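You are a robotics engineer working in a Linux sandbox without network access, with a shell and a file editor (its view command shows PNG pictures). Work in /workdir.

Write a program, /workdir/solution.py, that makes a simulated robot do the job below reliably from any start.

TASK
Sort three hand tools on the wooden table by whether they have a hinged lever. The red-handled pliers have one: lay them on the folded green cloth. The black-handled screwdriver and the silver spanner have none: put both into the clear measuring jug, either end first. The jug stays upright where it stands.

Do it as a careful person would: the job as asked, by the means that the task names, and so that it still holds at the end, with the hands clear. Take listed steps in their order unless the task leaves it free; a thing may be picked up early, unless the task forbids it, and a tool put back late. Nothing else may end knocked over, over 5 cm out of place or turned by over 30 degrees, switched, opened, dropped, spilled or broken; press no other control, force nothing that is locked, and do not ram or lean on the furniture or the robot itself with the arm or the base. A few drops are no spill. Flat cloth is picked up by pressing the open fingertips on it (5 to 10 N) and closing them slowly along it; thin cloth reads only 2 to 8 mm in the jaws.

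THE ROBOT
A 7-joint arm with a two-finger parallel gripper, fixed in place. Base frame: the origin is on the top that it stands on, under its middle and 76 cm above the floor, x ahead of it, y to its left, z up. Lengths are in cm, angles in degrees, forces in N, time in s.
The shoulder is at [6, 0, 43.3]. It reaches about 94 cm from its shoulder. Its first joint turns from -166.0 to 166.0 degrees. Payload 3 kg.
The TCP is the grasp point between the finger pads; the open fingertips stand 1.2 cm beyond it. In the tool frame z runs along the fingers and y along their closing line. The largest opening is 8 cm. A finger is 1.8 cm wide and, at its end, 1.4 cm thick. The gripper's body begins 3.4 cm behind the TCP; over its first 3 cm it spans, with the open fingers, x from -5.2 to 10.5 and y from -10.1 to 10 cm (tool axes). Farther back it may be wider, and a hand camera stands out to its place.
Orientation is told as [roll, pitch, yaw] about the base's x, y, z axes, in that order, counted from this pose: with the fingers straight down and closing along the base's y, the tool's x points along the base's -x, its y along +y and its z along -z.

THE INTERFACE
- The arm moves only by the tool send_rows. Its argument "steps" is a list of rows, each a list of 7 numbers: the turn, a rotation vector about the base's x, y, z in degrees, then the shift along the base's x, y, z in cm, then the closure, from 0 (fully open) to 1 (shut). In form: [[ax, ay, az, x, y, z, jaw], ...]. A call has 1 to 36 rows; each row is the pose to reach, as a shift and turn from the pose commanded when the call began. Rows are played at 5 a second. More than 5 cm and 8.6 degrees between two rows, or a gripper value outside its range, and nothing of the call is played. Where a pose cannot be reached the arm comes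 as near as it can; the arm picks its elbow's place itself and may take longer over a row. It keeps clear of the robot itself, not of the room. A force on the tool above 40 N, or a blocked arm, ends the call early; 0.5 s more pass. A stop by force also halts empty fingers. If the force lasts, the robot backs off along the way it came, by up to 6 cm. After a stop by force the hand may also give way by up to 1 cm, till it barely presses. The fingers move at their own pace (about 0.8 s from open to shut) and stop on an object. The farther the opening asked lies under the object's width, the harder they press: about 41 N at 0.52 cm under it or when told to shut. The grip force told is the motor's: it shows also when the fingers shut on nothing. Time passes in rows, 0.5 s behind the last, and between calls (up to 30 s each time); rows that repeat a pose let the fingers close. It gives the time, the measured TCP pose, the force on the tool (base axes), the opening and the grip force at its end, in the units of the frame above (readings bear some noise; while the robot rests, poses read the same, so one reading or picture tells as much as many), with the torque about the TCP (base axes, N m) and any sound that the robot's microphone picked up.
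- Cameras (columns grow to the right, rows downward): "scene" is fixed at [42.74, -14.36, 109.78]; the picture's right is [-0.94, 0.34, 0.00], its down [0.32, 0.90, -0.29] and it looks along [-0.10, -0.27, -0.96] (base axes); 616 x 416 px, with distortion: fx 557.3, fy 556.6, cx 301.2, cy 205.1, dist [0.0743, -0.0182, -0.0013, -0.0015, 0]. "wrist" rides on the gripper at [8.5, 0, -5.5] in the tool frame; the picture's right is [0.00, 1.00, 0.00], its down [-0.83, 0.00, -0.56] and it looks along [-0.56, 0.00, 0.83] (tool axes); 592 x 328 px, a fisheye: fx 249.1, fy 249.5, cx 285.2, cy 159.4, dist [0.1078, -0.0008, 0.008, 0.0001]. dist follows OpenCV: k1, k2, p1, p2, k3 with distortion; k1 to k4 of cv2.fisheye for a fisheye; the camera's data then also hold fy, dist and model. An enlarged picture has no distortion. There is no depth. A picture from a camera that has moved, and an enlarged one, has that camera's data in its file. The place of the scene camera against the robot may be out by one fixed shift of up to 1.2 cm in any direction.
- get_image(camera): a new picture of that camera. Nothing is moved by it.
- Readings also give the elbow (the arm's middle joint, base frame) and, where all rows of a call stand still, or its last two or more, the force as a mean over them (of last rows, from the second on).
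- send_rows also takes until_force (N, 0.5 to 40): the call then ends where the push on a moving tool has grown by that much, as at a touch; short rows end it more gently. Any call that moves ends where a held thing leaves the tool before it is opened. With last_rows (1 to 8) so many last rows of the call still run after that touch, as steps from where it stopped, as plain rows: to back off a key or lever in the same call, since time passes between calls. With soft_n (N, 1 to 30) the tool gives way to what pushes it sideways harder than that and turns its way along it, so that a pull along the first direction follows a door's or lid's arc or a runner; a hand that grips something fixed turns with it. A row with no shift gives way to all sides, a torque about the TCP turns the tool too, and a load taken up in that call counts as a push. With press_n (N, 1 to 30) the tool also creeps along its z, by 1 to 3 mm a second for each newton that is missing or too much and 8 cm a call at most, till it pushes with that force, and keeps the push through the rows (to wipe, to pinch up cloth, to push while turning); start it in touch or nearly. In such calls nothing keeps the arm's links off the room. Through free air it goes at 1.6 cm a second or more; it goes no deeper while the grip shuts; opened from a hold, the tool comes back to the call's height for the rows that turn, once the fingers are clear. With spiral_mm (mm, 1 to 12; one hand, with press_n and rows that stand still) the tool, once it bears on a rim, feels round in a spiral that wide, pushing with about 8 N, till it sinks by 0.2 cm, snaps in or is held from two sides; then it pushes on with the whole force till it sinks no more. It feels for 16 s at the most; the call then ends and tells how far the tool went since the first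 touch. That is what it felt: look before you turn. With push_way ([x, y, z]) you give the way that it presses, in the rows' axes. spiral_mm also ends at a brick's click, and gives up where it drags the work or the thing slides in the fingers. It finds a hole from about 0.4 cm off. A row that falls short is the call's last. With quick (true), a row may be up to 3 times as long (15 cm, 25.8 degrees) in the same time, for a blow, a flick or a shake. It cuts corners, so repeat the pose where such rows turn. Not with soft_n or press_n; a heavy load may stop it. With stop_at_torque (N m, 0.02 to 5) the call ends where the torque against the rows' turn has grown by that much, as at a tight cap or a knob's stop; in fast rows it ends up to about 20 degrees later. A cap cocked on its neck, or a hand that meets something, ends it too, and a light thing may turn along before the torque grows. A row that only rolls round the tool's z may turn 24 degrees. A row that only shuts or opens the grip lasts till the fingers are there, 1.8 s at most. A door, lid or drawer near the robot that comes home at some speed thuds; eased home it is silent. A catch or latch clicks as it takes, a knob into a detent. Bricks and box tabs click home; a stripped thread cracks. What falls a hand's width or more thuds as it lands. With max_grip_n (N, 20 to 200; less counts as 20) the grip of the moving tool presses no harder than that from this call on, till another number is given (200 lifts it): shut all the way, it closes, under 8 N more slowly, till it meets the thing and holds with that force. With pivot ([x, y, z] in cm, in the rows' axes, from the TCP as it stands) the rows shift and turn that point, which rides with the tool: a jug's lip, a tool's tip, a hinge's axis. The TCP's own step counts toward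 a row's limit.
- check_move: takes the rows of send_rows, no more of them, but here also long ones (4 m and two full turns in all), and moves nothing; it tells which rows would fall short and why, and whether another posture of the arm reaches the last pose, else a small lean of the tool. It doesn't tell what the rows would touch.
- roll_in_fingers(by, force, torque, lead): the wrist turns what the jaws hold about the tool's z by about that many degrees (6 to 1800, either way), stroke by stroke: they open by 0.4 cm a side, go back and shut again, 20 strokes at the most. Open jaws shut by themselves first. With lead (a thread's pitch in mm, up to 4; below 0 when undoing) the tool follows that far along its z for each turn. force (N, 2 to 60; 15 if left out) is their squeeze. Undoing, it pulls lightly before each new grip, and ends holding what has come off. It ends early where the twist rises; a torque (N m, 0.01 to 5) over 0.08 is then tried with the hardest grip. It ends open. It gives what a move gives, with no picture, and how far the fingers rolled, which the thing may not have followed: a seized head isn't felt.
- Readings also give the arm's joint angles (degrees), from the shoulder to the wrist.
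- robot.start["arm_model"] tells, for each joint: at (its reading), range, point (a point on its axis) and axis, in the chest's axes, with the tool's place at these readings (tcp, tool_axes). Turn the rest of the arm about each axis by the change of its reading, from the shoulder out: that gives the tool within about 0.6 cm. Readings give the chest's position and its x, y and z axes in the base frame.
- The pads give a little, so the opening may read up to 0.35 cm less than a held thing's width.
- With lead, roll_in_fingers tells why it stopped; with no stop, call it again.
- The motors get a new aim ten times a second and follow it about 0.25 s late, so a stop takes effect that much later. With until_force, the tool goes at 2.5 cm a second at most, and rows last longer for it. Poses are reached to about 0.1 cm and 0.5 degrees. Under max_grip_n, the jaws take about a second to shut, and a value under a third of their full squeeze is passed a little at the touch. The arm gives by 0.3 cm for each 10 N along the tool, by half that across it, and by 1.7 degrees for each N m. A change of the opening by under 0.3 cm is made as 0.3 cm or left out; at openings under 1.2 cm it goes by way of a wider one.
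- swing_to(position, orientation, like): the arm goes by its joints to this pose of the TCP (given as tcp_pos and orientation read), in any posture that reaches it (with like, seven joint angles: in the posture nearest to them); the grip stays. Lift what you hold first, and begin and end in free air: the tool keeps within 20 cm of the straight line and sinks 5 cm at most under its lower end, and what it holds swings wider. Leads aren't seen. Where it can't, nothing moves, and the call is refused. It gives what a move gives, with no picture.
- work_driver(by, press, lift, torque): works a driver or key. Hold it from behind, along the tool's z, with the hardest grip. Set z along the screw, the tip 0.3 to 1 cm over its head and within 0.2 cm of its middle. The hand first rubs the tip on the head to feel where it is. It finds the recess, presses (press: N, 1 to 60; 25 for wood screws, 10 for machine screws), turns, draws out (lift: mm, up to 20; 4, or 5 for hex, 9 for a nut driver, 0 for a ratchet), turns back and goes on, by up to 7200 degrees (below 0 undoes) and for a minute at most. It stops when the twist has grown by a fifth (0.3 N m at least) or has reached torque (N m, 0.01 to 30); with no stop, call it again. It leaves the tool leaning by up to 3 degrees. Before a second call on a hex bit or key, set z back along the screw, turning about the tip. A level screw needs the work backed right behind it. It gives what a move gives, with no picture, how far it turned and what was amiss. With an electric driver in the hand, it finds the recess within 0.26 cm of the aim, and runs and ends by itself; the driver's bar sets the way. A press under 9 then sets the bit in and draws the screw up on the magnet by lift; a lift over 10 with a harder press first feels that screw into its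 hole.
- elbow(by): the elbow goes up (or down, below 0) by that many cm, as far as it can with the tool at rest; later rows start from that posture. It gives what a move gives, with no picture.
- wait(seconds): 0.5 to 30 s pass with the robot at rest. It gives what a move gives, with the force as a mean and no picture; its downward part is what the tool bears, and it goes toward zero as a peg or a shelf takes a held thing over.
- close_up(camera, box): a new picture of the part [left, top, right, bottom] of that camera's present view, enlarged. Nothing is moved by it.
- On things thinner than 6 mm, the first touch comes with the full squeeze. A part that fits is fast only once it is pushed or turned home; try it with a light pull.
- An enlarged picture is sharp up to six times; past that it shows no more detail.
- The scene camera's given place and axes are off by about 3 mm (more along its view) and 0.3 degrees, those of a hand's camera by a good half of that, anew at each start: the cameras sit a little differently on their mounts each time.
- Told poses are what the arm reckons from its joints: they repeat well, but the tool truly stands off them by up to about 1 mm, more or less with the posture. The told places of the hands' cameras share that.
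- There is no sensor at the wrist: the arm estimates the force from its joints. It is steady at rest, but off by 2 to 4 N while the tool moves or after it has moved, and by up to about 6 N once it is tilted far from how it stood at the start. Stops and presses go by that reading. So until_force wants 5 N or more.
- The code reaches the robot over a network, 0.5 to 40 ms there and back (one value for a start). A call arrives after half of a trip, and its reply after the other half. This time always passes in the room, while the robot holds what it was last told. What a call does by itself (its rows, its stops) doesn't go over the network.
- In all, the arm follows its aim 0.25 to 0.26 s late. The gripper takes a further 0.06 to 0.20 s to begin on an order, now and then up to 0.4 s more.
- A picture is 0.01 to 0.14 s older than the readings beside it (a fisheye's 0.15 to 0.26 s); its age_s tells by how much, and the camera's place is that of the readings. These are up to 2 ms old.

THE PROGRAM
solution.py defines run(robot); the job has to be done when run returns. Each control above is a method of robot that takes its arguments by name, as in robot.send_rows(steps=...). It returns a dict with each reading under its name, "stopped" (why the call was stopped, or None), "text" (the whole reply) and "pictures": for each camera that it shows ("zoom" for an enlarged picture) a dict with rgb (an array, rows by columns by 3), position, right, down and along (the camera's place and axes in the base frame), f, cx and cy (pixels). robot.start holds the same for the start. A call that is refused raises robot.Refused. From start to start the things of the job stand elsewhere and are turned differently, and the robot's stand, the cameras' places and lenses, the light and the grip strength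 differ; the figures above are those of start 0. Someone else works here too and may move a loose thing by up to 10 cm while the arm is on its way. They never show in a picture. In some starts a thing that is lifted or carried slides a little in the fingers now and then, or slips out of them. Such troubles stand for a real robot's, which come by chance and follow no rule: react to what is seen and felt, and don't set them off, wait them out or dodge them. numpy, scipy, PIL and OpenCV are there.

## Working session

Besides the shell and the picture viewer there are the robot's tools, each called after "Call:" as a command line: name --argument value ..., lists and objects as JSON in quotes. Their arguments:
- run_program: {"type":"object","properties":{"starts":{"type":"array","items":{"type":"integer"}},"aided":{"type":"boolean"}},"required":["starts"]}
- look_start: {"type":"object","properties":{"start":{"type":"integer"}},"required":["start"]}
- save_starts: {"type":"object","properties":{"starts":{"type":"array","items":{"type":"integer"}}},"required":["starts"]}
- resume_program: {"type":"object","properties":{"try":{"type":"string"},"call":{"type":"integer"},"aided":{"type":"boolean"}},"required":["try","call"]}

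Start 0 reads:
time_s: 0.0
tcp_pos: [20.27, -47.75, 38.61]
orientation: [0.0, 0.0, 0.1]
ft_force: [0.0, 0.0, 0.0]
moment: [0.0, 0.0, 0.0]
finger_gap: 8.0
finger_force: 0.0
joint angles: [-70.9, -5.4, -2.5, 131.9, -0.3, 53.5, -73.2]
elbow: [7.39, -5.09, 75.5]
chest position: [0.0, -0.0, 43.29]
chest axes: [[1.0, 0.0004, 0.0], [-0.0004, 1.0, 0.0], [0.0, 0.0, 1.0]]
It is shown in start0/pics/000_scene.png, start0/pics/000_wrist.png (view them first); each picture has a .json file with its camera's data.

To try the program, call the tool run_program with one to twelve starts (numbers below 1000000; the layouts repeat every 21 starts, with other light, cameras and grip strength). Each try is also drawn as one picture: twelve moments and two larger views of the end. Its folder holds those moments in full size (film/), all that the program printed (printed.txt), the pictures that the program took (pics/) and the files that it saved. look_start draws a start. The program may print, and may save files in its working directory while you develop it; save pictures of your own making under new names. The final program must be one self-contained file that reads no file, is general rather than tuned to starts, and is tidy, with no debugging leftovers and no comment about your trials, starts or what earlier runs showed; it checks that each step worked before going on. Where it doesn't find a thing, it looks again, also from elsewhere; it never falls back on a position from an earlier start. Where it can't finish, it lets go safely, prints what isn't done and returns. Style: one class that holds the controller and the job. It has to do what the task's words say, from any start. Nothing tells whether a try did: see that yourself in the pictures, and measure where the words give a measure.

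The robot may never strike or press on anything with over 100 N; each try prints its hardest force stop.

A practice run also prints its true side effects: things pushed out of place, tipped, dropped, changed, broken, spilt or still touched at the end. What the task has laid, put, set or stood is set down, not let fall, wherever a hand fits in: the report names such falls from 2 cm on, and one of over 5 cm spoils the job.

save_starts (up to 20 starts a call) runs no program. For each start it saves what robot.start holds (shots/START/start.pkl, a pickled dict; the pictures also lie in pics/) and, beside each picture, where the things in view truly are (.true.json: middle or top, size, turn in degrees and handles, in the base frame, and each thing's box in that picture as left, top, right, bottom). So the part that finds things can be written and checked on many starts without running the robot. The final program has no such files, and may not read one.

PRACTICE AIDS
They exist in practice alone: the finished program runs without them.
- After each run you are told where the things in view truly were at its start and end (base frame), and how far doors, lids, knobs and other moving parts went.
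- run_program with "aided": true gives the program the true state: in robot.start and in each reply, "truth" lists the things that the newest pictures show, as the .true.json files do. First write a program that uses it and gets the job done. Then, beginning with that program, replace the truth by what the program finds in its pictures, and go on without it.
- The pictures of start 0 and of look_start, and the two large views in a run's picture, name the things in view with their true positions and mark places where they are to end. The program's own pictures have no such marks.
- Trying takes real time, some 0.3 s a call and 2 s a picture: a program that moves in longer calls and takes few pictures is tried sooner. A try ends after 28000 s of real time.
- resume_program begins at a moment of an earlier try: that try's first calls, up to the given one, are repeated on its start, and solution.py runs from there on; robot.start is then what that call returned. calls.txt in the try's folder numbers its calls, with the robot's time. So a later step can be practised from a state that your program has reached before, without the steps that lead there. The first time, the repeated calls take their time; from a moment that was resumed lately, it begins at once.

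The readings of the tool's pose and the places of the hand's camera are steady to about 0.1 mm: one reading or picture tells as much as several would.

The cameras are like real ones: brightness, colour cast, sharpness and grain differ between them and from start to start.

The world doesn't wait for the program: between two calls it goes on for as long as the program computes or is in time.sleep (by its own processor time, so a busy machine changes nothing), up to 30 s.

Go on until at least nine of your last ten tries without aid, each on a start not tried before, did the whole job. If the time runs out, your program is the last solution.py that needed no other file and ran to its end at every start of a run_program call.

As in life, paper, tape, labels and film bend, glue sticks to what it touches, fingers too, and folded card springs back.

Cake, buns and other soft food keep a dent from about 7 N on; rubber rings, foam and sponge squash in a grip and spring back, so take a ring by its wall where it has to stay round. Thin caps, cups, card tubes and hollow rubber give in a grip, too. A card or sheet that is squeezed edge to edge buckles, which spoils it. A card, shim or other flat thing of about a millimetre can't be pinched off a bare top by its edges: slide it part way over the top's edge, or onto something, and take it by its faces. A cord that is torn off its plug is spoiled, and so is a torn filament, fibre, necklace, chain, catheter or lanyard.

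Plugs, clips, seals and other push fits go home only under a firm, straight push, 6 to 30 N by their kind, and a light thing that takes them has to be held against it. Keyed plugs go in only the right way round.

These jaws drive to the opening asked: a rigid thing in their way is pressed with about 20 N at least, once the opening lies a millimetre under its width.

```bash
cd /workdir; ls -laR . | head -50; cat start0/pics/*.json; python3 -c "import cv2, numpy, scipy, sys; print(cv2.__version__, numpy.__version__, scipy.__version__, sys.version)"; nproc; free -g; pip list 2>/dev/null
```

```text
.:
total 16
drwxr-xr-x  4 agent agent 4096 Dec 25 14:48 .
drwxr-xr-x 22 root  root  4096 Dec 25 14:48 ..
drwxr-xr-x  2 agent agent 4096 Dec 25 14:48 pics
drwxr-xr-x  3 agent agent 4096 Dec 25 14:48 start0

./pics:
total 8
drwxr-xr-x 2 agent agent 4096 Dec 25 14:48 .
drwxr-xr-x 4 agent agent 4096 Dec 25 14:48 ..

./start0:
total 12
drwxr-xr-x 3 agent agent 4096 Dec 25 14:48 .
drwxr-xr-x 4 agent agent 4096 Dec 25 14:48 ..
drwxr-xr-x 2 agent agent 4096 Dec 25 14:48 pics

./start0/pics:
total 632
drwxr-xr-x 2 agent agent   4096 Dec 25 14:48 .
drwxr-xr-x 3 agent agent   4096 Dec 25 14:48 ..
-rw-r--r-- 1 agent agent    275 Jan  1  1970 000_scene.json
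-rw-r--r-- 1 agent agent 340391 Jan  1  1970 000_scene.png
-rw-r--r-- 1 agent agent    267 Jan  1  1970 000_wrist.json
-rw-r--r-- 1 agent agent 285533 Jan  1  1970 000_wrist.png
{"position": [42.74, -14.36, 109.78], "right": [-0.941, 0.3384, 0.0], "down": [0.3243, 0.9017, -0.2859], "along": [-0.0967, -0.269, -0.9583], "f": 557.3, "cx": 301.2, "cy": 205.1, "fy": 556.6, "dist": [0.0743, -0.0182, -0.0013, -0.0015, 0], "model": "radial", "age_s": 0.035}{"position": [11.7, -47.78, 44.05], "right": [-0.0024, 1.0, -0.001], "down": [0.8269, 0.0025, 0.5623], "along": [0.5623, 0.0006, -0.8269], "f": 249.1, "cx": 285.2, "cy": 159.4, "fy": 249.5, "dist": [0.1078, -0.0008, 0.008, 0.0001], "model": "fisheye", "age_s": 0.176}4.12.0 2.3.5 1.16.1 3.13.15 (main, Aug  5 2026, 12:25:43) [GCC 15.3.0]
2
               total        used        free      shared  buff/cache   available
Mem:               3           0           3           0           0           3
Swap:              0           0           0
```

View /workdir/start0/pics/000_scene.png

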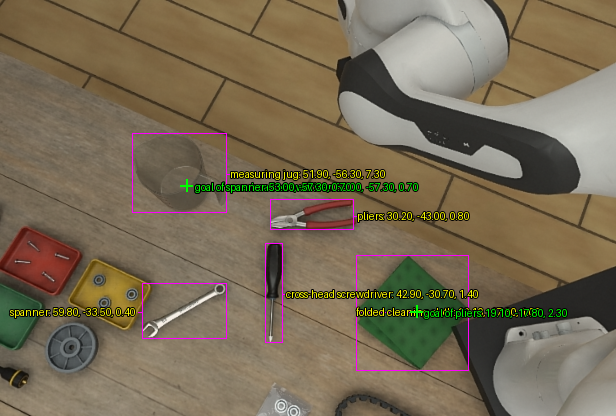

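View /workdir/start0/pics/000_wrist.png

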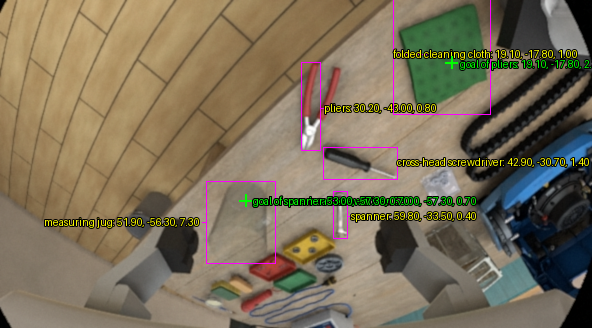

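Call:
save_starts --starts '[0,1,2,3,4,5,6,7,8,9,10,11,12,13,14,15,16,17,18,19]'

```text
shots/0: start.pkl, pics/000_scene.true.json, pics/000_wrist.true.json
shots/1: start.pkl, pics/000_scene.true.json, pics/000_wrist.true.json
shots/2: start.pkl, pics/000_scene.true.json, pics/000_wrist.true.json
shots/3: start.pkl, pics/000_scene.true.json, pics/000_wrist.true.json
shots/4: start.pkl, pics/000_scene.true.json, pics/000_wrist.true.json
shots/5: start.pkl, pics/000_scene.true.json, pics/000_wrist.true.json
shots/6: start.pkl, pics/000_scene.true.json, pics/000_wrist.true.json
shots/7: start.pkl, pics/000_scene.true.json, pics/000_wrist.true.json
shots/8: start.pkl, pics/000_scene.true.json, pics/000_wrist.true.json
shots/9: start.pkl, pics/000_scene.true.json, pics/000_wrist.true.json
shots/10: start.pkl, pics/000_scene.true.json, pics/000_wrist.true.json
shots/11: start.pkl, pics/000_scene.true.json, pics/000_wrist.true.json
shots/12: start.pkl, pics/000_scene.true.json, pics/000_wrist.true.json
shots/13: start.pkl, pics/000_scene.true.json, pics/000_wrist.true.json
shots/14: start.pkl, pics/000_scene.true.json, pics/000_wrist.true.json
shots/15: start.pkl, pics/000_scene.true.json, pics/000_wrist.true.json
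shots/16: start.pkl, pics/000_scene.true.json, pics/000_wrist.true.json
shots/17: start.pkl, pics/000_scene.true.json, pics/000_wrist.true.json
shots/18: start.pkl, pics/000_scene.true.json, pics/000_wrist.true.json
shots/19: start.pkl, pics/000_scene.true.json, pics/000_wrist.true.json
```

```bash
cd /workdir; ls -R shots/0 shots/1; cat shots/0/pics/000_scene.true.json; echo; python3 -c "
import pickle
d=pickle.load(open('shots/0/start.pkl','rb'))
for k,v in d.items():
    if k=='pictures':
        for c,p in v.items():
            print(c,{a:(b if a!='rgb' else b.shape) for a,b in p.items()})
    else: print(k,repr(v))
"
```

```text
shots/0:
pics
start.pkl

shots/0/pics:
000_scene.json
000_scene.png
000_scene.true.json
000_wrist.json
000_wrist.png
000_wrist.true.json

shots/1:
pics
start.pkl

shots/1/pics:
000_scene.json
000_scene.png
000_scene.true.json
000_wrist.json
000_wrist.png
000_wrist.true.json
{"time_s": 0.0, "things": [{"name": "pliers", "centre": [30.2, -43.0, 0.8], "size": [17.3, 4.0, 1.6], "yaw": -11.0, "tilt": 1, "foot_top_z": [-0.2, 1.7], "handles": [[26.3, -41.4, 0.7]], "box": [270, 199, 353, 229]}, {"name": "folded cleaning cloth", "centre": [19.1, -17.8, 1.0], "size": [16.1, 16.8, 2.0], "yaw": 118.0, "tilt": 0, "foot_top_z": [-0.1, 2.1], "box": [356, 255, 468, 370]}, {"name": "cross-head screwdriver", "centre": [42.9, -30.7, 1.4], "size": [18.9, 3.2, 2.7], "yaw": 68.0, "tilt": 0, "foot_top_z": [0.0, 2.8], "box": [265, 243, 282, 342]}, {"name": "measuring jug", "centre": [51.9, -56.3, 7.3], "size": [17.3, 12.0, 14.5], "yaw": 136.0, "tilt": 0, "foot_top_z": [0.0, 14.5], "handles": [[46.1, -50.7, 8.0]], "box": [132, 133, 226, 212]}, {"name": "spanner", "centre": [59.8, -33.5, 0.4], "size": [17.4, 3.0, 0.9], "yaw": 10.0, "tilt": 1, "foot_top_z": [-0.2,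 0.9], "handles": [[59.9, -33.5, 0.4]], "box": [142, 283, 226, 338]}]}
stopped None
text 'time_s: 0.0\ntcp_pos: [20.27, -47.75, 38.61]\norientation: [0.0, 0.0, 0.1]\nft_force: [0.0, 0.0, 0.0]\nmoment: [0.0, 0.0, 0.0]\nfinger_gap: 8.0\nfinger_force: 0.0\njoint angles: [-70.9, -5.4, -2.5, 131.9, -0.3, 53.5, -73.2]\nelbow: [7.39, -5.09, 75.5]\nchest position: [0.0, -0.0, 43.29]\nchest axes: [[1.0, 0.0004, 0.0], [-0.0004, 1.0, 0.0], [0.0, 0.0, 1.0]]'
time_s 0.0
tcp_pos [20.27, -47.75, 38.61]
orientation [0.0, 0.0, 0.1]
ft_force [0.0, 0.0, 0.0]
moment [0.0, 0.0, 0.0]
finger_gap 8.0
finger_force 0.0
joint angles [-70.9, -5.4, -2.5, 131.9, -0.3, 53.5, -73.2]
elbow [7.39, -5.09, 75.5]
chest position [0.0, -0.0, 43.29]
chest axes [[1.0, 0.0004, 0.0], [-0.0004, 1.0, 0.0], [0.0, 0.0, 1.0]]
scene {'position': array([ 42.74, -14.36, 109.78]), 'right': array([-0.941 ,  0.3384,  0.    ]), 'down': array([ 0.3243,  0.9017, -0.2859]), 'along': array([-0.0967, -0.269 , -0.9583]), 'f': 557.3, 'cx': 301.2, 'cy': 205.1, 'fy': 556.6, 'dist': array([ 0.0743, -0.0182, -0.0013, -0.0015,  0.    ]), 'model': 'radial', 'age_s': 0.035, 'rgb': (416, 616, 3)}
wrist {'position': array([ 11.7 , -47.78,  44.05]), 'right': array([-0.0024,  1.    , -0.001 ]), 'down': array([0.8269, 0.0025, 0.5623]), 'along': array([ 5.623e-01,  6.000e-04, -8.269e-01]), 'f': 249.1, 'cx': 285.2, 'cy': 159.4, 'fy': 249.5, 'dist': array([ 1.078e-01, -8.000e-04,  8.000e-03,  1.000e-04]), 'model': 'fisheye', 'age_s': 0.176, 'rgb': (328, 592, 3)}
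arm_model {'at': [-70.87, -5.37, -2.47, 131.9, -0.28, 53.46, -73.2], 'range': [[-164.0, 164.0], [-99.0, 99.0], [-164.0, 164.0], [6.0, 174.0], [-164.0, 164.0], [-33.0, 179.0], [-209.0, 119.0]], 'point': [[6.0, 0.0, 0.0], [6.0, 0.0, 0.0], [5.03, 2.79, 31.47], [7.38, -5.08, 32.24], [17.7, -39.32, 16.0], [17.7, -39.32, 16.0], [20.25, -47.74, 5.3]], 'axis': [[0.0, 0.0, 1.0], [0.9448, 0.3277, 0.0], [-0.0306, 0.0884, 0.9956], [0.958, 0.2868, 0.004], [0.2327, -0.769, -0.5954], [0.9572, 0.2896, 0.0001], [0.0, 0.0, -1.0]], 'slides': [False, False, False, False, False, False, False], 'tcp': [20.25, -47.74, -4.7], 'tool_axes': [[-1.0, -0.0005, 0.0], [-0.0005, 1.0, 0.0], [0.0, 0.0, -1.0]]}
```

Call:
save_starts --starts '[20,21,22,23,24,25,26,27,28,29,30,31,32,33,34,35,36,37,38,39]'

```text
shots/20: start.pkl, pics/000_scene.true.json, pics/000_wrist.true.json
shots/21: start.pkl, pics/000_scene.true.json, pics/000_wrist.true.json
shots/22: start.pkl, pics/000_scene.true.json, pics/000_wrist.true.json
shots/23: start.pkl, pics/000_scene.true.json, pics/000_wrist.true.json
shots/24: start.pkl, pics/000_scene.true.json, pics/000_wrist.true.json
shots/25: start.pkl, pics/000_scene.true.json, pics/000_wrist.true.json
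shots/26: start.pkl, pics/000_scene.true.json, pics/000_wrist.true.json
shots/27: start.pkl, pics/000_scene.true.json, pics/000_wrist.true.json
shots/28: start.pkl, pics/000_scene.true.json, pics/000_wrist.true.json
shots/29: start.pkl, pics/000_scene.true.json, pics/000_wrist.true.json
shots/30: start.pkl, pics/000_scene.true.json, pics/000_wrist.true.json
shots/31: start.pkl, pics/000_scene.true.json, pics/000_wrist.true.json
shots/32: start.pkl, pics/000_scene.true.json, pics/000_wrist.true.json
shots/33: start.pkl, pics/000_scene.true.json, pics/000_wrist.true.json
shots/34: start.pkl, pics/000_scene.true.json, pics/000_wrist.true.json
shots/35: start.pkl, pics/000_scene.true.json, pics/000_wrist.true.json
shots/36: start.pkl, pics/000_scene.true.json, pics/000_wrist.true.json
shots/37: start.pkl, pics/000_scene.true.json, pics/000_wrist.true.json
shots/38: start.pkl, pics/000_scene.true.json, pics/000_wrist.true.json
shots/39: start.pkl, pics/000_scene.true.json, pics/000_wrist.true.json
```

```bash
cd /workdir; mkdir -p dev; cat > dev/montage.py <<'E'
import pickle, cv2, numpy as np, json
S=[pickle.load(open(f'shots/{i}/start.pkl','rb')) for i in range(21)]
for k in range(0,21,6):
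    ims=[]
    for i in range(k,k+6):
        im=S[i]['pictures']['scene']['rgb'].copy() if i<21 else np.zeros((416,616,3),np.uint8)
        im=cv2.resize(im,(616,416))
        cv2.putText(im,str(i),(5,25),0,1,(255,255,0),2); ims.append(im)
    m=np.vstack([np.hstack(ims[:3]),np.hstack(ims[3:])])
    cv2.imwrite(f'dev/m{k}.png',m[...,::-1])
for i in range(21):
    s=S[i]
    print(i,s['tcp_pos'],s['orientation'],s['joint angles'],s['pictures']['scene']['position'],s['pictures']['scene']['rgb'].shape,s['pictures']['wrist']['rgb'].shape, s['chest position'])
    for t in json.load(open(f'shots/{i}/pics/000_scene.true.json'))['things']:
        print('    ',t['name'],t['centre'],t['size'],t['yaw'],t['foot_top_z'],t.get('handles'))
E
python3 dev/montage.py
```

```text
0 [20.27, -47.75, 38.61] [0.0, 0.0, 0.1] [-70.9, -5.4, -2.5, 131.9, -0.3, 53.5, -73.2] [ 42.74 -14.36 109.78] (416, 616, 3) (328, 592, 3) [0.0, -0.0, 43.29]
     pliers [30.2, -43.0, 0.8] [17.3, 4.0, 1.6] -11.0 [-0.2, 1.7] [[26.3, -41.4, 0.7]]
     folded cleaning cloth [19.1, -17.8, 1.0] [16.1, 16.8, 2.0] 118.0 [-0.1, 2.1] None
     cross-head screwdriver [42.9, -30.7, 1.4] [18.9, 3.2, 2.7] 68.0 [0.0, 2.8] None
     measuring jug [51.9, -56.3, 7.3] [17.3, 12.0, 14.5] 136.0 [0.0, 14.5] [[46.1, -50.7, 8.0]]
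     spanner [59.8, -33.5, 0.4] [17.4, 3.0, 0.9] 10.0 [-0.2, 0.9] [[59.9, -33.5, 0.4]]
1 [41.52, 25.08, 40.71] [0.0, 0.1, 0.0] [38.9, -17.8, -3.5, 141.6, -1.3, 56.3, 36.3] [ 70.98   8.68 108.56] (416, 616, 3) (328, 592, 3) [0.02, -0.02, 43.29]
     pliers [47.2, 3.8, 0.8] [17.3, 4.0, 1.6] 89.0 [-0.2, 1.7] [[46.3, -0.2, 0.7]]
     folded cleaning cloth [26.2, 5.2, 1.0] [16.1, 16.8, 2.0] 23.0 [-0.1, 2.1] None
     cross-head screwdriver [52.1, 29.1, 1.4] [18.9, 3.2, 2.7] -74.0 [0.0, 2.8] None
     measuring jug [78.4, 3.1, 7.3] [17.3, 12.0, 14.5] -117.0 [0.0, 14.5] [[74.8, -4.1, 8.0]]
     spanner [58.8, -4.6, 0.4] [17.4, 3.0, 0.9] 143.0 [-0.2, 0.9] [[58.8, -4.5, 0.4]]Traceback (most recent call last):
  File "/workdir/dev/montage.py", line 15, in <module>
    print('    ',t['name'],t['centre'],t['size'],t['yaw'],t['foot_top_z'],t.get('handles'))
                                       ~^^^^^^^^
KeyError: 'size'
```

```bash
cd /workdir; cat shots/2/pics/000_scene.true.json; sed -i "s/t\['size'\],t\['yaw'\],t\['foot_top_z'\]/t.get('size'),t.get('yaw'),t.get('foot_top_z')/; s/t\['centre'\]/t.get('centre')/" dev/montage.py; python3 dev/montage.py
```

```text
{"time_s": 0.0, "things": [{"name": "pliers", "centre": [55.5, 19.9, 0.8], "size": [17.3, 4.0, 1.6], "yaw": -69.0, "tilt": 1, "foot_top_z": [-0.2, 1.7], "handles": [[54.8, 24.0, 0.7]], "box": [274, 216, 285, 283]}, {"name": "folded cleaning cloth", "centre": [31.4, -0.7, 1.0], "size": [16.1, 16.8, 2.0], "yaw": -122.0, "tilt": 0, "foot_top_z": [-0.1, 2.1], "box": [356, 188, 438, 265]}, {"name": "cross-head screwdriver", "centre": [66.7, 51.7, 1.4], "size": [18.9, 3.2, 2.7], "yaw": 84.0, "tilt": 0, "foot_top_z": [0.0, 2.8], "box": [144, 304, 200, 375]}, {"name": "measuring jug", "centre": [79.8, 2.8, 7.3], "size": [17.3, 12.0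, 14.5], "yaw": 175.0, "tilt": 0, "foot_top_z": [0.0, 14.5], "handles": [[71.8, 3.5, 8.0]], "box": [196, 106, 259, 169]}, {"name": "spanner", "centre": [56.2, -4.1, 0.4], "size": [17.4, 3.0, 0.9], "yaw": -8.0, "tilt": 1, "foot_top_z": [-0.2, 0.9], "handles": [[56.3, -4.2, 0.4]], "box": [294, 153, 347, 193]}, {"name": "right hood latch", "centre": [26.4, 60.0, 34.6], "handles": [[25.7, 60.2, 35.2]], "moves": "turns", "axis": [0.0, -0.17, 0.98], "pivot": [28.2, 59.7, 34.4], "now": 0.0, "shut_open": [90.0, 0.0]}, {"name": "cleaner hood", "centre": [15.5, 64.0, 23.8], "handles": [[15.4, 60.1, 33.7]], "moves": "turns", "axis": [-1.0, 0.0, 0.0], "pivot": [15.4, 64.2, 15.7], "now": 80.0, "shut_open": [0.0, 100.0]}, {"name": "pump grille", "centre": [15.4, 53.8, 15.6], "size": [10.9, 10.9, 0.9], "yaw": 0.0, "tilt": 0, "foot_top_z": [15.2, 16.1]}, {"name": "pump impeller", "centre": [15.4, 53.8, 13.8], "moves": "turns", "axis": [0.0, 0.0, 1.0], "pivot": [15.4, 53.8, 13.5], "now": 0.0, "shut_open": [0.0, 360.0]}, {"name": "pump seal screw", "centre": [15.5, 45.3, 10.6], "moves": "turns", "axis": [0.0, 0.0, 1.0], "pivot": [15.5, 45.3, 10.4], "now": 0.0, "shut_open": [0.0, 720.0]}, {"name": "filter basket lid", "centre": [48.4, 55.2, 16.5], "handles": [[56.0, 61.3, 18.5]], "moves": "turns", "axis": [0.08, -1.0, 0.0], "pivot": [41.1, 45.6, 14.9], "now": 10.8, "shut_open": [0.0, 120.0], "box": [159, 327, 273, 420]}, {"name": "front right wheel", "centre": [33.4, 50.2, 7.5], "moves": "turns", "axis": [1.0, 0.0, 0.0], "pivot": [33.0, 50.2, 7.5], "now": -0.0, "shut_open": [0.0, 360.0], "box": [282, 385, 310, 419]}, {"name": "front right guide roller", "centre": [33.3, 45.8, 2.8], "moves": "turns", "axis": [1.0, 0.0, 0.0], "pivot": [33.3, 45.8, 2.8], "now": -0.0, "shut_open": [0.0, 360.0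], "box": [301, 381, 313, 393]}, {"name": "rear right wheel", "centre": [33.4, 62.8, 7.5], "moves": "turns", "axis": [1.0, 0.0, 0.0], "pivot": [33.0, 62.8, 7.5], "now": -0.0, "shut_open": [0.0, 360.0]}, {"name": "filter basket catch", "centre": [57.2, 55.9, 16.1], "handles": [[57.2, 55.6, 16.4]], "moves": "turns", "axis": [0.0, 0.0, 1.0], "pivot": [57.2, 55.6, 15.8], "now": 0.0, "shut_open": [90.0, 0.0], "box": [173, 373, 184, 389]}, {"name": "track link", "centre": [29.0, 35.1, 1.4], "moves": "turns", "axis": [0.0, 0.0, 1.0], "pivot": [31.1, 34.8, 1.5], "now": -0.0, "shut_open": [0.0, 50.0], "box": [335, 350, 350, 363]}]}0 [20.27, -47.75, 38.61] [0.0, 0.0, 0.1] [-70.9, -5.4, -2.5, 131.9, -0.3, 53.5, -73.2] [ 42.74 -14.36 109.78] (416, 616, 3) (328, 592, 3) [0.0, -0.0, 43.29]
     pliers [30.2, -43.0, 0.8] [17.3, 4.0, 1.6] -11.0 [-0.2, 1.7] [[26.3, -41.4, 0.7]]
     folded cleaning cloth [19.1, -17.8, 1.0] [16.1, 16.8, 2.0] 118.0 [-0.1, 2.1] None
     cross-head screwdriver [42.9, -30.7, 1.4] [18.9, 3.2, 2.7] 68.0 [0.0, 2.8] None
     measuring jug [51.9, -56.3, 7.3] [17.3, 12.0, 14.5] 136.0 [0.0, 14.5] [[46.1, -50.7, 8.0]]
     spanner [59.8, -33.5, 0.4] [17.4, 3.0, 0.9] 10.0 [-0.2, 0.9] [[59.9, -33.5, 0.4]]
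1 [41.52, 25.08, 40.71] [0.0, 0.1, 0.0] [38.9, -17.8, -3.5, 141.6, -1.3, 56.3, 36.3] [ 70.98   8.68 108.56] (416, 616, 3) (328, 592, 3) [0.02, -0.02, 43.29]
     pliers [47.2, 3.8, 0.8] [17.3, 4.0, 1.6] 89.0 [-0.2, 1.7] [[46.3, -0.2, 0.7]]
     folded cleaning cloth [26.2, 5.2, 1.0] [16.1, 16.8, 2.0] 23.0 [-0.1, 2.1] None
     cross-head screwdriver [52.1, 29.1, 1.4] [18.9, 3.2, 2.7] -74.0 [0.0, 2.8] None
     measuring jug [78.4, 3.1, 7.3] [17.3, 12.0, 14.5] -117.0 [0.0, 14.5] [[74.8, -4.1, 8.0]]
     spanner [58.8, -4.6, 0.4] [17.4, 3.0, 0.9] 143.0 [-0.2, 0.9] [[58.8, -4.5, 0.4]]
     right hood latch [26.4, 60.0, 34.6] None None None [[25.7, 60.2, 35.2]]
     filter basket lid [48.4, 55.2, 16.5] None None None [[56.0, 61.3, 18.5]]
     bagged ball bearing [41.6, 26.6, 0.5] [2.4, 2.4, 0.7] 39.0 [0.1, 0.9] None
     bagged ball bearing [39.0, 26.6, 0.5] [2.4, 2.4, 0.7] 20.0 [0.1, 0.9] None
     bagged ball bearing [39.9, 29.0, 0.5] [2.4, 2.4, 0.7] 0.0 [0.2, 0.9] None
     track link [32.7, 29.9, 1.4] None None None None
     zip bag of bearings [40.9, 30.1, 0.4] None None None None
     track link [31.0, 24.2, 1.4] None None None None
     track link [30.8, 20.8, 1.4] None None None None
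     track link [32.5, 33.2, 1.4] None None None None
     track link [29.4, 27.9, 1.4] None None None None
2 [27.57, 43.06, 44.11] [0.0, 0.0, 0.1] [59.9, -11.7, 3.3, 130.3, 0.8, 61.4, 62.6] [ 38.02  40.5  117.53] (416, 616, 3) (328, 592, 3) [0.0, 0.0, 43.32]
     pliers [55.5, 19.9, 0.8] [17.3, 4.0, 1.6] -69.0 [-0.2, 1.7] [[54.8, 24.0, 0.7]]
     folded cleaning cloth [31.4, -0.7, 1.0] [16.1, 16.8, 2.0] -122.0 [-0.1, 2.1] None
     cross-head screwdriver [66.7, 51.7, 1.4] [18.9, 3.2, 2.7] 84.0 [0.0, 2.8] None
     measuring jug [79.8, 2.8, 7.3] [17.3, 12.0, 14.5] 175.0 [0.0, 14.5] [[71.8, 3.5, 8.0]]
     spanner [56.2, -4.1, 0.4] [17.4, 3.0, 0.9] -8.0 [-0.2, 0.9] [[56.3, -4.2, 0.4]]
     right hood latch [26.4, 60.0, 34.6] None None None [[25.7, 60.2, 35.2]]
     cleaner hood [15.5, 64.0, 23.8] None None None [[15.4, 60.1, 33.7]]
     pump grille [15.4, 53.8, 15.6] [10.9, 10.9, 0.9] 0.0 [15.2, 16.1] None
     pump impeller [15.4, 53.8, 13.8] None None None None
     pump seal screw [15.5, 45.3, 10.6] None None None None
     filter basket lid [48.4, 55.2, 16.5] None None None [[56.0, 61.3, 18.5]]
     front right wheel [33.4, 50.2, 7.5] None None None None
     front right guide roller [33.3, 45.8, 2.8] None None None None
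     rear right wheel [33.4, 62.8, 7.5] None None None None
     filter basket catch [57.2, 55.9, 16.1] None None None [[57.2, 55.6, 16.4]]
     track link [29.0, 35.1, 1.4] None None None None
3 [13.97, -38.95, 37.32] [0.0, 0.0, 0.0] [-78.3, -21.8, -0.2, 150.7, -0.1, 51.1, -78.3] [ 46.89 -42.92 106.25] (416, 616, 3) (328, 592, 3) [0.02, 0.0, 43.28]
     pliers [44.5, -44.8, 0.8] [17.3, 4.0, 1.6] -139.0 [-0.2, 1.7] [[48.1, -42.7, 0.7]]
     folded cleaning cloth [32.4, -33.6, 1.0] [16.1, 16.8, 2.0] -32.0 [-0.1, 2.1] None
     cross-head screwdriver [69.1, -27.1, 1.4] [18.9, 3.2, 2.7] 56.0 [0.0, 2.8] None
     measuring jug [57.6, -61.8, 7.3] [17.3, 12.0, 14.5] -99.0 [0.0, 14.5] [[56.4, -69.7, 8.0]]
     spanner [54.8, -45.4, 0.4] [17.4, 3.0, 0.9] -132.0 [-0.2, 0.9] [[54.7, -45.5, 0.4]]
4 [36.73, -31.69, 45.73] [0.1, 0.1, 0.0] [-8.2, -23.9, -34.2, 135.1, -14.4, 65.8, -34.0] [ 71.91  10.21 114.55] (416, 616, 3) (328, 592, 3) [0.01, 0.01, 43.29]
     pliers [39.0, -29.5, 0.8] [17.3, 4.0, 1.6] 31.0 [-0.2, 1.7] [[35.1, -30.9, 0.7]]
     folded cleaning cloth [23.5, -20.5, 1.0] [16.1, 16.8, 2.0] 55.0 [-0.1, 2.1] None
     cross-head screwdriver [81.9, -13.5, 1.4] [18.9, 3.2, 2.7] 35.0 [0.0, 2.8] None
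     measuring jug [71.5, -64.0, 7.3] [17.3, 12.0, 14.5] -66.0 [0.0, 14.5] [[74.8, -71.3, 8.0]]
     spanner [43.4, -54.2, 0.4] [17.4, 3.0, 0.9] -160.0 [-0.2, 0.9] [[43.3, -54.1, 0.4]]
5 [46.28, 6.28, 43.1] [0.0, 0.0, 0.0] [7.4, -24.4, 1.4, 143.8, 0.7, 60.5, 8.4] [ 55.07 -13.57 112.33] (416, 616, 3) (328, 592, 3) [-0.01, -0.01, 43.31]
     pliers [49.3, -5.4, 0.8] [17.3, 4.0, 1.6] 89.0 [-0.2, 1.7] [[48.4, -9.4, 0.7]]
     folded cleaning cloth [35.0, 3.3, 1.0] [16.1, 16.8, 2.0] 174.0 [-0.1, 2.1] None
     cross-head screwdriver [60.2, 28.5, 1.4] [18.9, 3.2, 2.7] -68.0 [0.0, 2.8] None
     measuring jug [93.5, 6.8, 7.3] [17.3, 12.0, 14.5] 23.0 [0.0, 14.5] [[100.9, 10.0, 8.0]]
     spanner [79.5, -10.2, 0.4] [17.4, 3.0, 0.9] 175.0 [-0.2, 0.9] [[79.4, -10.1, 0.4]]
6 [5.37, 51.71, 39.86] [0.0, 0.0, 0.0] [78.1, -3.2, 12.5, 127.3, 0.9, 55.9, 90.1] [ 48.46  50.12 113.2 ] (416, 616, 3) (328, 592, 3) [0.02, -0.0, 43.3]
     pliers [41.7, 35.5, 0.8] [17.3, 4.0, 1.6] -74.0 [-0.2, 1.7] [[41.3, 39.6, 0.7]]
     folded cleaning cloth [20.4, 17.0, 1.0] [16.1, 16.8, 2.0] 31.0 [-0.1, 2.1] None
     cross-head screwdriver [39.2, 55.5, 1.4] [18.9, 3.2, 2.7] -129.0 [0.0, 2.8] None
     measuring jug [58.3, 66.0, 7.3] [17.3, 12.0, 14.5] -40.0 [0.0, 14.5] [[64.5, 60.9, 8.0]]
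     spanner [50.4, 46.1, 0.4] [17.4, 3.0, 0.9] 149.0 [-0.2, 0.9] [[50.3, 46.2, 0.4]]
     right hood latch [-20.2, 64.6, 34.6] None None None [[-20.8, 64.3, 35.2]]
     filter basket lid [-1.2, 76.8, 16.5] None None None [[-0.2, 86.5, 18.5]]
     front right wheel [-8.3, 62.7, 7.5] None None None None
     pump seal screw [-17.5, 46.6, 10.6] None None None None
     pump grille [-23.6, 52.5, 15.6] [10.9, 10.9, 0.9] 45.0 [15.2, 16.1] None
     hood safety button [-20.5, 64.9, 15.1] None None None [[-20.5, 64.9, 15.5]]
     track link [3.0, 50.0, 1.4] None None None None
     track link [5.6, 47.8, 1.4] None None None None
     track link [-0.8, 48.9, 1.4] None None None None
     pump impeller [-23.6, 52.5, 13.8] None None None None
     track link [4.6, 44.1, 1.4] None None None None
7 [48.76, 8.01, 38.27] [0.0, 0.0, 0.0] [8.3, -15.9, 2.3, 143.6, 0.8, 52.3, 10.0] [ 60.1   51.07 109.06] (416, 616, 3) (328, 592, 3) [-0.01, -0.01, 43.31]
     pliers [42.4, 53.6, 0.8] [17.3, 4.0, 1.6] 140.0 [-0.2, 1.7] [[45.0, 50.4, 0.7]]
     folded cleaning cloth [25.5, 33.6, 1.0] [16.1, 16.8, 2.0] -125.0 [-0.1, 2.1] None
     cross-head screwdriver [20.2, 71.3, 1.4] [18.9, 3.2, 2.7] -19.0 [0.0, 2.8] None
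     measuring jug [68.8, 62.4, 7.3] [17.3, 12.0, 14.5] -104.0 [0.0, 14.5] [[66.9, 54.6, 8.0]]
     spanner [42.3, 43.7, 0.4] [17.4, 3.0, 0.9] 130.0 [-0.2, 0.9] [[42.3, 43.8, 0.4]]
8 [41.31, 25.49, 40.5] [0.0, -0.1, 0.1] [43.2, -17.7, -7.1, 141.7, -2.6, 55.8, 37.8] [ 54.66  -2.99 118.27] (416, 616, 3) (328, 592, 3) [-0.02, -0.01, 43.32]
     pliers [47.4, 4.9, 0.8] [17.3, 4.0, 1.6] 60.0 [-0.2, 1.7] [[44.7, 1.8, 0.7]]
     folded cleaning cloth [25.7, 3.2, 1.0] [16.1, 16.8, 2.0] 24.0 [-0.1, 2.1] None
     cross-head screwdriver [71.5, 26.9, 1.4] [18.9, 3.2, 2.7] -88.0 [0.0, 2.8] None
     measuring jug [91.1, -0.5, 7.3] [17.3, 12.0, 14.5] 131.0 [0.0, 14.5] [[85.9, 5.6, 8.0]]
     spanner [68.8, 1.0, 0.4] [17.4, 3.0, 0.9] -104.0 [-0.2, 0.9] [[68.7, 0.9, 0.4]]
     track link [41.0, 24.2, 1.4] None None None None
     track link [39.4, 27.9, 1.4] None None None None
     track link [37.9, 26.1, 1.4] None None None None
     pump seal screw [25.5, 45.3, 10.6] None None None None
     track link [40.8, 20.8, 1.4] None None None None
     track link [42.7, 29.9, 1.4] None None None None
     track link [35.2, 27.6, 1.4] None None None None
     track link [33.8, 26.3, 1.4] None None None None
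     track link [37.7, 18.7, 1.4] None None None None
     track link [42.5, 33.2, 1.4] None None None None
     track link [39.0, 35.1, 1.4] None None None None
9 [47.76, -13.37, 44.41] [0.0, 0.1, 0.0] [-17.3, -19.4, -0.5, 137.4, -0.2, 62.1, -17.6] [ 59.9   24.82 118.51] (416, 616, 3) (328, 592, 3) [-0.0, 0.02, 43.29]
     pliers [69.0, 9.0, 0.8] [17.3, 4.0, 1.6] -163.0 [-0.2, 1.7] [[73.1, 9.5, 0.7]]
     folded cleaning cloth [29.2, -4.5, 1.0] [16.1, 16.8, 2.0] -103.0 [-0.1, 2.1] None
     cross-head screwdriver [53.5, 15.1, 1.4] [18.9, 3.2, 2.7] 90.0 [0.0, 2.8] None
     measuring jug [99.1, 2.6, 7.3] [17.3, 12.0, 14.5] 0.0 [0.0, 14.5] [[107.1, 2.7, 8.0]]
     spanner [80.8, -7.9, 0.4] [17.4, 3.0, 0.9] -1.0 [-0.2, 0.9] [[80.9, -8.0, 0.4]]
10 [24.05, 46.07, 46.12] [0.0, 0.0, 0.0] [65.3, -10.3, 3.1, 125.7, 0.6, 64.5, 68.1] [ 59.94  18.69 149.55] (416, 616, 3) (328, 592, 3) [-0.0, 0.02, 43.29]
     pliers [38.1, 50.8, 0.8] [17.3, 4.0, 1.6] -75.0 [-0.2, 1.7] [[37.8, 54.9, 0.7]]
     folded cleaning cloth [22.3, 20.4, 1.0] [16.1, 16.8, 2.0] 141.0 [-0.1, 2.1] None
     cross-head screwdriver [27.8, 74.1, 1.4] [18.9, 3.2, 2.7] 4.0 [0.0, 2.8] None
     measuring jug [70.2, 66.6, 7.3] [17.3, 12.0, 14.5] 54.0 [0.0, 14.5] [[74.9, 73.1, 8.0]]
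     spanner [47.0, 61.3, 0.4] [17.4, 3.0, 0.9] -68.0 [-0.2, 0.9] [[47.0, 61.2, 0.4]]
11 [44.37, 22.39, 39.29] [0.0, 0.0, 0.0] [28.3, -15.1, 1.9, 141.2, 0.6, 53.9, 29.7] [ 89.94   5.76 118.35] (416, 616, 3) (328, 592, 3) [-0.01, -0.0, 43.31]
     pliers [66.3, 19.1, 0.8] [17.3, 4.0, 1.6] -71.0 [-0.2, 1.7] [[65.7, 23.1, 0.7]]
     folded cleaning cloth [28.6, -2.7, 1.0] [16.1, 16.8, 2.0] 68.0 [-0.1, 2.1] None
     cross-head screwdriver [78.2, 31.2, 1.4] [18.9, 3.2, 2.7] -87.0 [0.0, 2.8] None
     measuring jug [99.2, -0.8, 7.3] [17.3, 12.0, 14.5] -24.0 [0.0, 14.5] [[106.6, -4.0, 8.0]]
     spanner [77.0, -2.0, 0.4] [17.4, 3.0, 0.9] -158.0 [-0.2, 0.9] [[76.9, -2.0, 0.4]]
     track link [41.0, 24.2, 1.4] None None None None
     track link [40.8, 20.8, 1.4] None None None None
     track link [39.4, 27.9, 1.4] None None None None
     track link [37.9, 26.1, 1.4] None None None None
     track link [37.7, 18.7, 1.4] None None None None
     track link [42.7, 29.9, 1.4] None None None None
     right hood latch [36.4, 60.0, 34.6] None None None [[35.7, 60.2, 35.2]]
     bagged ball bearing [49.0, 26.6, 0.5] [2.4, 2.4, 0.7] 20.0 [0.1, 0.9] None
     track link [35.2, 27.6, 1.4] None None None None
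     track link [42.5, 33.2, 1.4] None None None None
     track link [33.8, 26.3, 1.4] None None None None
12 [42.21, -17.65, 40.17] [0.0, 0.0, 0.0] [-16.4, -23.6, -9.3, 147.4, -4.5, 56.1, -22.5] [ 69.88  31.99 147.8 ] (416, 616, 3) (328, 592, 3) [0.0, -0.01, 43.29]
     pliers [62.2, -10.0, 0.8] [17.3, 4.0, 1.6] -173.0 [-0.2, 1.7] [[66.3, -10.2, 0.7]]
     folded cleaning cloth [26.9, -8.2, 1.0] [16.1, 16.8, 2.0] -178.0 [-0.1, 2.1] None
     cross-head screwdriver [67.4, 18.5, 1.4] [18.9, 3.2, 2.7] -8.0 [0.0, 2.8] None
     measuring jug [92.8, -1.0, 7.3] [17.3, 12.0, 14.5] -85.0 [0.0, 14.5] [[93.5, -9.0, 8.0]]
     spanner [62.8, 4.0, 0.4] [17.4, 3.0, 0.9] -85.0 [-0.2, 0.9] [[62.7, 3.9, 0.4]]
13 [47.0, 12.05, 44.92] [0.0, 0.0, 0.0] [13.7, -21.7, 2.5, 138.7, 1.0, 62.9, 15.5] [ 30.44  65.21 106.03] (416, 616, 3) (328, 592, 3) [-0.01, -0.01, 43.3]
     pliers [40.0, 40.2, 0.8] [17.3, 4.0, 1.6] -61.0 [-0.2, 1.7] [[38.7, 44.1, 0.7]]
     folded cleaning cloth [25.6, 19.9, 1.0] [16.1, 16.8, 2.0] 107.0 [-0.1, 2.1] None
     cross-head screwdriver [29.9, 62.1, 1.4] [18.9, 3.2, 2.7] 98.0 [0.0, 2.8] None
     measuring jug [58.5, 57.3, 7.3] [17.3, 12.0, 14.5] -139.0 [0.0, 14.5] [[52.4, 52.0, 8.0]]
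     spanner [62.4, 41.7, 0.4] [17.4, 3.0, 0.9] 61.0 [-0.2, 0.9] [[62.5, 41.7, 0.4]]
14 [48.24, 5.24, 44.57] [0.0, 0.0, 0.0] [4.1, -21.9, 2.8, 139.3, 1.2, 62.5, 6.2] [ 28.31  45.63 112.4 ] (416, 616, 3) (328, 592, 3) [-0.02, -0.02, 43.32]
     pliers [43.3, 35.1, 0.8] [17.3, 4.0, 1.6] -48.0 [-0.2, 1.7] [[41.2, 38.6, 0.7]]
     folded cleaning cloth [24.5, 20.4, 1.0] [16.1, 16.8, 2.0] 123.0 [-0.1, 2.1] None
     cross-head screwdriver [24.8, 65.0, 1.4] [18.9, 3.2, 2.7] 148.0 [0.0, 2.8] None
     measuring jug [52.4, 56.9, 7.3] [17.3, 12.0, 14.5] -72.0 [0.0, 14.5] [[54.8, 49.2, 8.0]]
     spanner [43.1, 47.4, 0.4] [17.4, 3.0, 0.9] 135.0 [-0.2, 0.9] [[43.1, 47.5, 0.4]]
15 [5.7, 53.45, 45.47] [0.1, 0.0, -0.1] [78.1, -3.4, 12.0, 118.9, 0.8, 64.3, 89.8] [ 21.62  70.3  123.28] (416, 616, 3) (328, 592, 3) [-0.01, -0.02, 43.31]
     pliers [34.5, 47.7, 0.8] [17.3, 4.0, 1.6] 118.0 [-0.2, 1.7] [[35.7, 43.8, 0.7]]
     folded cleaning cloth [18.8, 14.0, 1.0] [16.1, 16.8, 2.0] -140.0 [-0.1, 2.1] None
     cross-head screwdriver [20.4, 82.5, 1.4] [18.9, 3.2, 2.7] -56.0 [0.0, 2.8] None
     measuring jug [58.3, 71.1, 7.3] [17.3, 12.0, 14.5] 49.0 [0.0, 14.5] [[63.5, 77.2, 8.0]]
     spanner [62.6, 50.3, 0.4] [17.4, 3.0, 0.9] 41.0 [-0.2, 0.9] [[62.7, 50.3, 0.4]]
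     right hood latch [-16.7, 68.2, 34.6] None None None [[-17.3, 67.8, 35.2]]
     left hood latch [-32.2, 52.6, 34.6] None None None [[-31.9, 53.2, 35.2]]
     pump grille [-20.1, 56.0, 15.6] [10.9, 10.9, 0.9] 45.0 [15.2, 16.1] None
     filter basket lid [2.3, 80.4, 16.5] None None None [[3.4, 90.0, 18.5]]
     pump seal screw [-14.0, 50.1, 10.6] None None None None
     cleaner hood [-27.2, 63.3, 23.8] None None None [[-24.6, 60.5, 33.7]]
     hood safety button [-17.0, 68.5, 15.1] None None None [[-17.0, 68.5, 15.5]]
     pump impeller [-20.1, 56.0, 13.8] None None None None
     front right wheel [-4.8, 66.2, 7.5] None None None None
     track link [6.6, 53.6, 1.4] None None None None
     track link [2.8, 52.4, 1.4] None None None None
16 [44.81, -18.68, 38.16] [0.0, 0.0, 0.0] [4.6, -19.0, -29.8, 144.2, -11.7, 53.0, -16.7] [ 70.23 -23.32 122.57] (416, 616, 3) (328, 592, 3) [-0.0, -0.02, 43.32]
     pliers [74.2, -20.4, 0.8] [17.3, 4.0, 1.6] 87.0 [-0.2, 1.7] [[73.2, -24.4, 0.7]]
     folded cleaning cloth [79.2, -43.7, 1.0] [16.1, 16.8, 2.0] 32.0 [-0.1, 2.1] None
     cross-head screwdriver [61.8, -18.5, 1.4] [18.9, 3.2, 2.7] -103.0 [0.0, 2.8] None
     measuring jug [82.9, 27.9, 7.3] [17.3, 12.0, 14.5] -142.0 [0.0, 14.5] [[76.6, 23.0, 8.0]]
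     spanner [91.8, -8.6, 0.4] [17.4, 3.0, 0.9] -169.0 [-0.2, 0.9] [[91.7, -8.5, 0.4]]
     filter basket catch [29.1, -22.8, 16.1] None None None [[29.4, -22.8, 16.4]]
     filter basket lid [29.8, -31.5, 16.5] None None None [[23.7, -24.0, 18.5]]
     filter basket [30.0, -31.3, 7.9] [18.0, 22.4, 15.8] 90.0 [0.0, 15.8] None
     dead leaf [36.7, -27.2, 1.1] [4.3, 2.6, 0.4] 75.0 [0.9, 1.4] None
     dead leaf [33.3, -27.2, 1.1] [3.7, 2.0, 0.4] 102.0 [0.9, 1.4] None
     dead leaf [36.5, -34.0, 1.1] [4.5, 2.1, 0.4] 110.0 [0.9, 1.4] None
     dead leaf [33.0, -33.7, 1.1] [4.0, 2.1, 0.4] 80.0 [0.9, 1.4] None
     front right wheel [34.8, -46.6, 7.5] None None None None
     spare wheel [51.5, 1.5, 0.9] [9.1, 8.9, 1.8] 90.0 [0.0, 1.9] None
     dead leaf [24.5, -28.4, 1.1] [4.7, 2.5, 0.4] 40.0 [0.9, 1.4] None
     zip bag of bearings [54.9, -39.0, 0.4] None None None None
17 [42.48, -23.45, 36.41] [0.0, 0.0, 0.0] [12.5, -20.1, -44.8, 144.7, -18.1, 51.4, -19.0] [ 47.02  20.16 119.57] (416, 616, 3) (328, 592, 3) [-0.0, 0.01, 43.3]
     pliers [55.8, 0.3, 0.8] [17.3, 4.0, 1.6] 101.0 [-0.2, 1.7] [[55.9, -3.8, 0.7]]
     folded cleaning cloth [24.9, -2.6, 1.0] [16.1, 16.8, 2.0] -5.0 [-0.1, 2.1] None
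     cross-head screwdriver [65.5, 17.6, 1.4] [18.9, 3.2, 2.7] -164.0 [0.0, 2.8] None
     measuring jug [95.6, -2.5, 7.3] [17.3, 12.0, 14.5] 20.0 [0.0, 14.5] [[103.1, 0.3, 8.0]]
     spanner [71.9, -5.0, 0.4] [17.4, 3.0, 0.9] -153.0 [-0.2, 0.9] [[71.8, -5.0, 0.4]]
18 [42.53, -18.38, 39.85] [0.0, 0.0, 0.0] [-12.2, -22.5, -14.1, 146.6, -6.5, 55.5, -21.6] [ 66.84   5.65 112.7 ] (416, 616, 3) (328, 592, 3) [-0.01, 0.01, 43.31]
     pliers [59.8, -2.6, 0.8] [17.3, 4.0, 1.6] 109.0 [-0.2, 1.7] [[60.4, -6.6, 0.7]]
     folded cleaning cloth [38.7, 8.2, 1.0] [16.1, 16.8, 2.0] -82.0 [-0.1, 2.1] None
     cross-head screwdriver [61.9, 17.8, 1.4] [18.9, 3.2, 2.7] 81.0 [0.0, 2.8] None
     measuring jug [80.1, -5.1, 7.3] [17.3, 12.0, 14.5] -66.0 [0.0, 14.5] [[83.3, -12.5, 8.0]]
     spanner [76.6, 25.9, 0.4] [17.4, 3.0, 0.9] -65.0 [-0.2, 0.9] [[76.6, 25.8, 0.4]]
19 [25.23, 29.83, 42.06] [0.0, -0.1, 0.2] [54.3, -34.2, 2.8, 153.1, 1.7, 61.1, 55.6] [ 32.    74.74 107.21] (416, 616, 3) (328, 592, 3) [0.01, 0.01, 43.31]
     pliers [45.6, 38.3, 0.8] [17.3, 4.0, 1.6] -90.0 [-0.2, 1.7] [[46.3, 42.3, 0.7]]
     folded cleaning cloth [28.6, 24.4, 1.0] [16.1, 16.8, 2.0] 75.0 [-0.1, 2.1] None
     cross-head screwdriver [28.6, 52.8, 1.4] [18.9, 3.2, 2.7] -34.0 [0.0, 2.8] None
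     measuring jug [61.9, 64.7, 7.3] [17.3, 12.0, 14.5] 96.0 [0.0, 14.5] [[61.0, 72.7, 8.0]]
     spanner [51.1, 53.9, 0.4] [17.4, 3.0, 0.9] -28.0 [-0.2, 0.9] [[51.1, 53.8, 0.4]]
     track link [9.9, 36.4, 1.4] None None None None
     track link [10.6, 40.0, 1.4] None None None None
     track link [7.2, 33.3, 1.4] None None None None
20 [46.65, -13.21, 41.9] [0.0, 0.0, 0.0] [-18.1, -20.0, 0.0, 141.8, 0.0, 58.2, -18.1] [ 75.55 -36.06 120.67] (416, 616, 3) (328, 592, 3) [0.01, 0.0, 43.31]
     pliers [86.1, -24.6, 0.8] [17.3, 4.0, 1.6] -93.0 [-0.2, 1.7] [[87.1, -20.6, 0.7]]
     folded cleaning cloth [67.1, -52.1, 1.0] [16.1, 16.8, 2.0] -178.0 [-0.1, 2.1] None
     cross-head screwdriver [44.0, -27.3, 1.4] [18.9, 3.2, 2.7] 12.0 [0.0, 2.8] None
     measuring jug [71.4, 24.4, 7.3] [17.3, 12.0, 14.5] 13.0 [0.0, 14.5] [[79.2, 26.2, 8.0]]
     spanner [65.1, 3.1, 0.4] [17.4, 3.0, 0.9] -87.0 [-0.2, 0.9] [[65.0, 3.1, 0.4]]
     filter basket catch [19.1, -22.8, 16.1] None None None [[19.4, -22.8, 16.4]]
     filter basket lid [19.8, -31.6, 16.5] None None None [[13.7, -24.0, 18.5]]
     ball bearing [54.6, -3.5, 0.8] [2.4, 2.4, 0.7] 90.0 [0.4, 1.1] None
     ball bearing [51.0, 0.4, 0.8] [2.4, 2.4, 0.7] 90.0 [0.4, 1.1] None
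     yellow parts tray [53.0, 0.0, 1.1] [13.0, 9.5, 2.2] 90.0 [0.0, 2.2] None
     spare wheel [41.5, 1.5, 0.9] [9.1, 8.9, 1.8] 90.0 [0.0, 1.9] None
```

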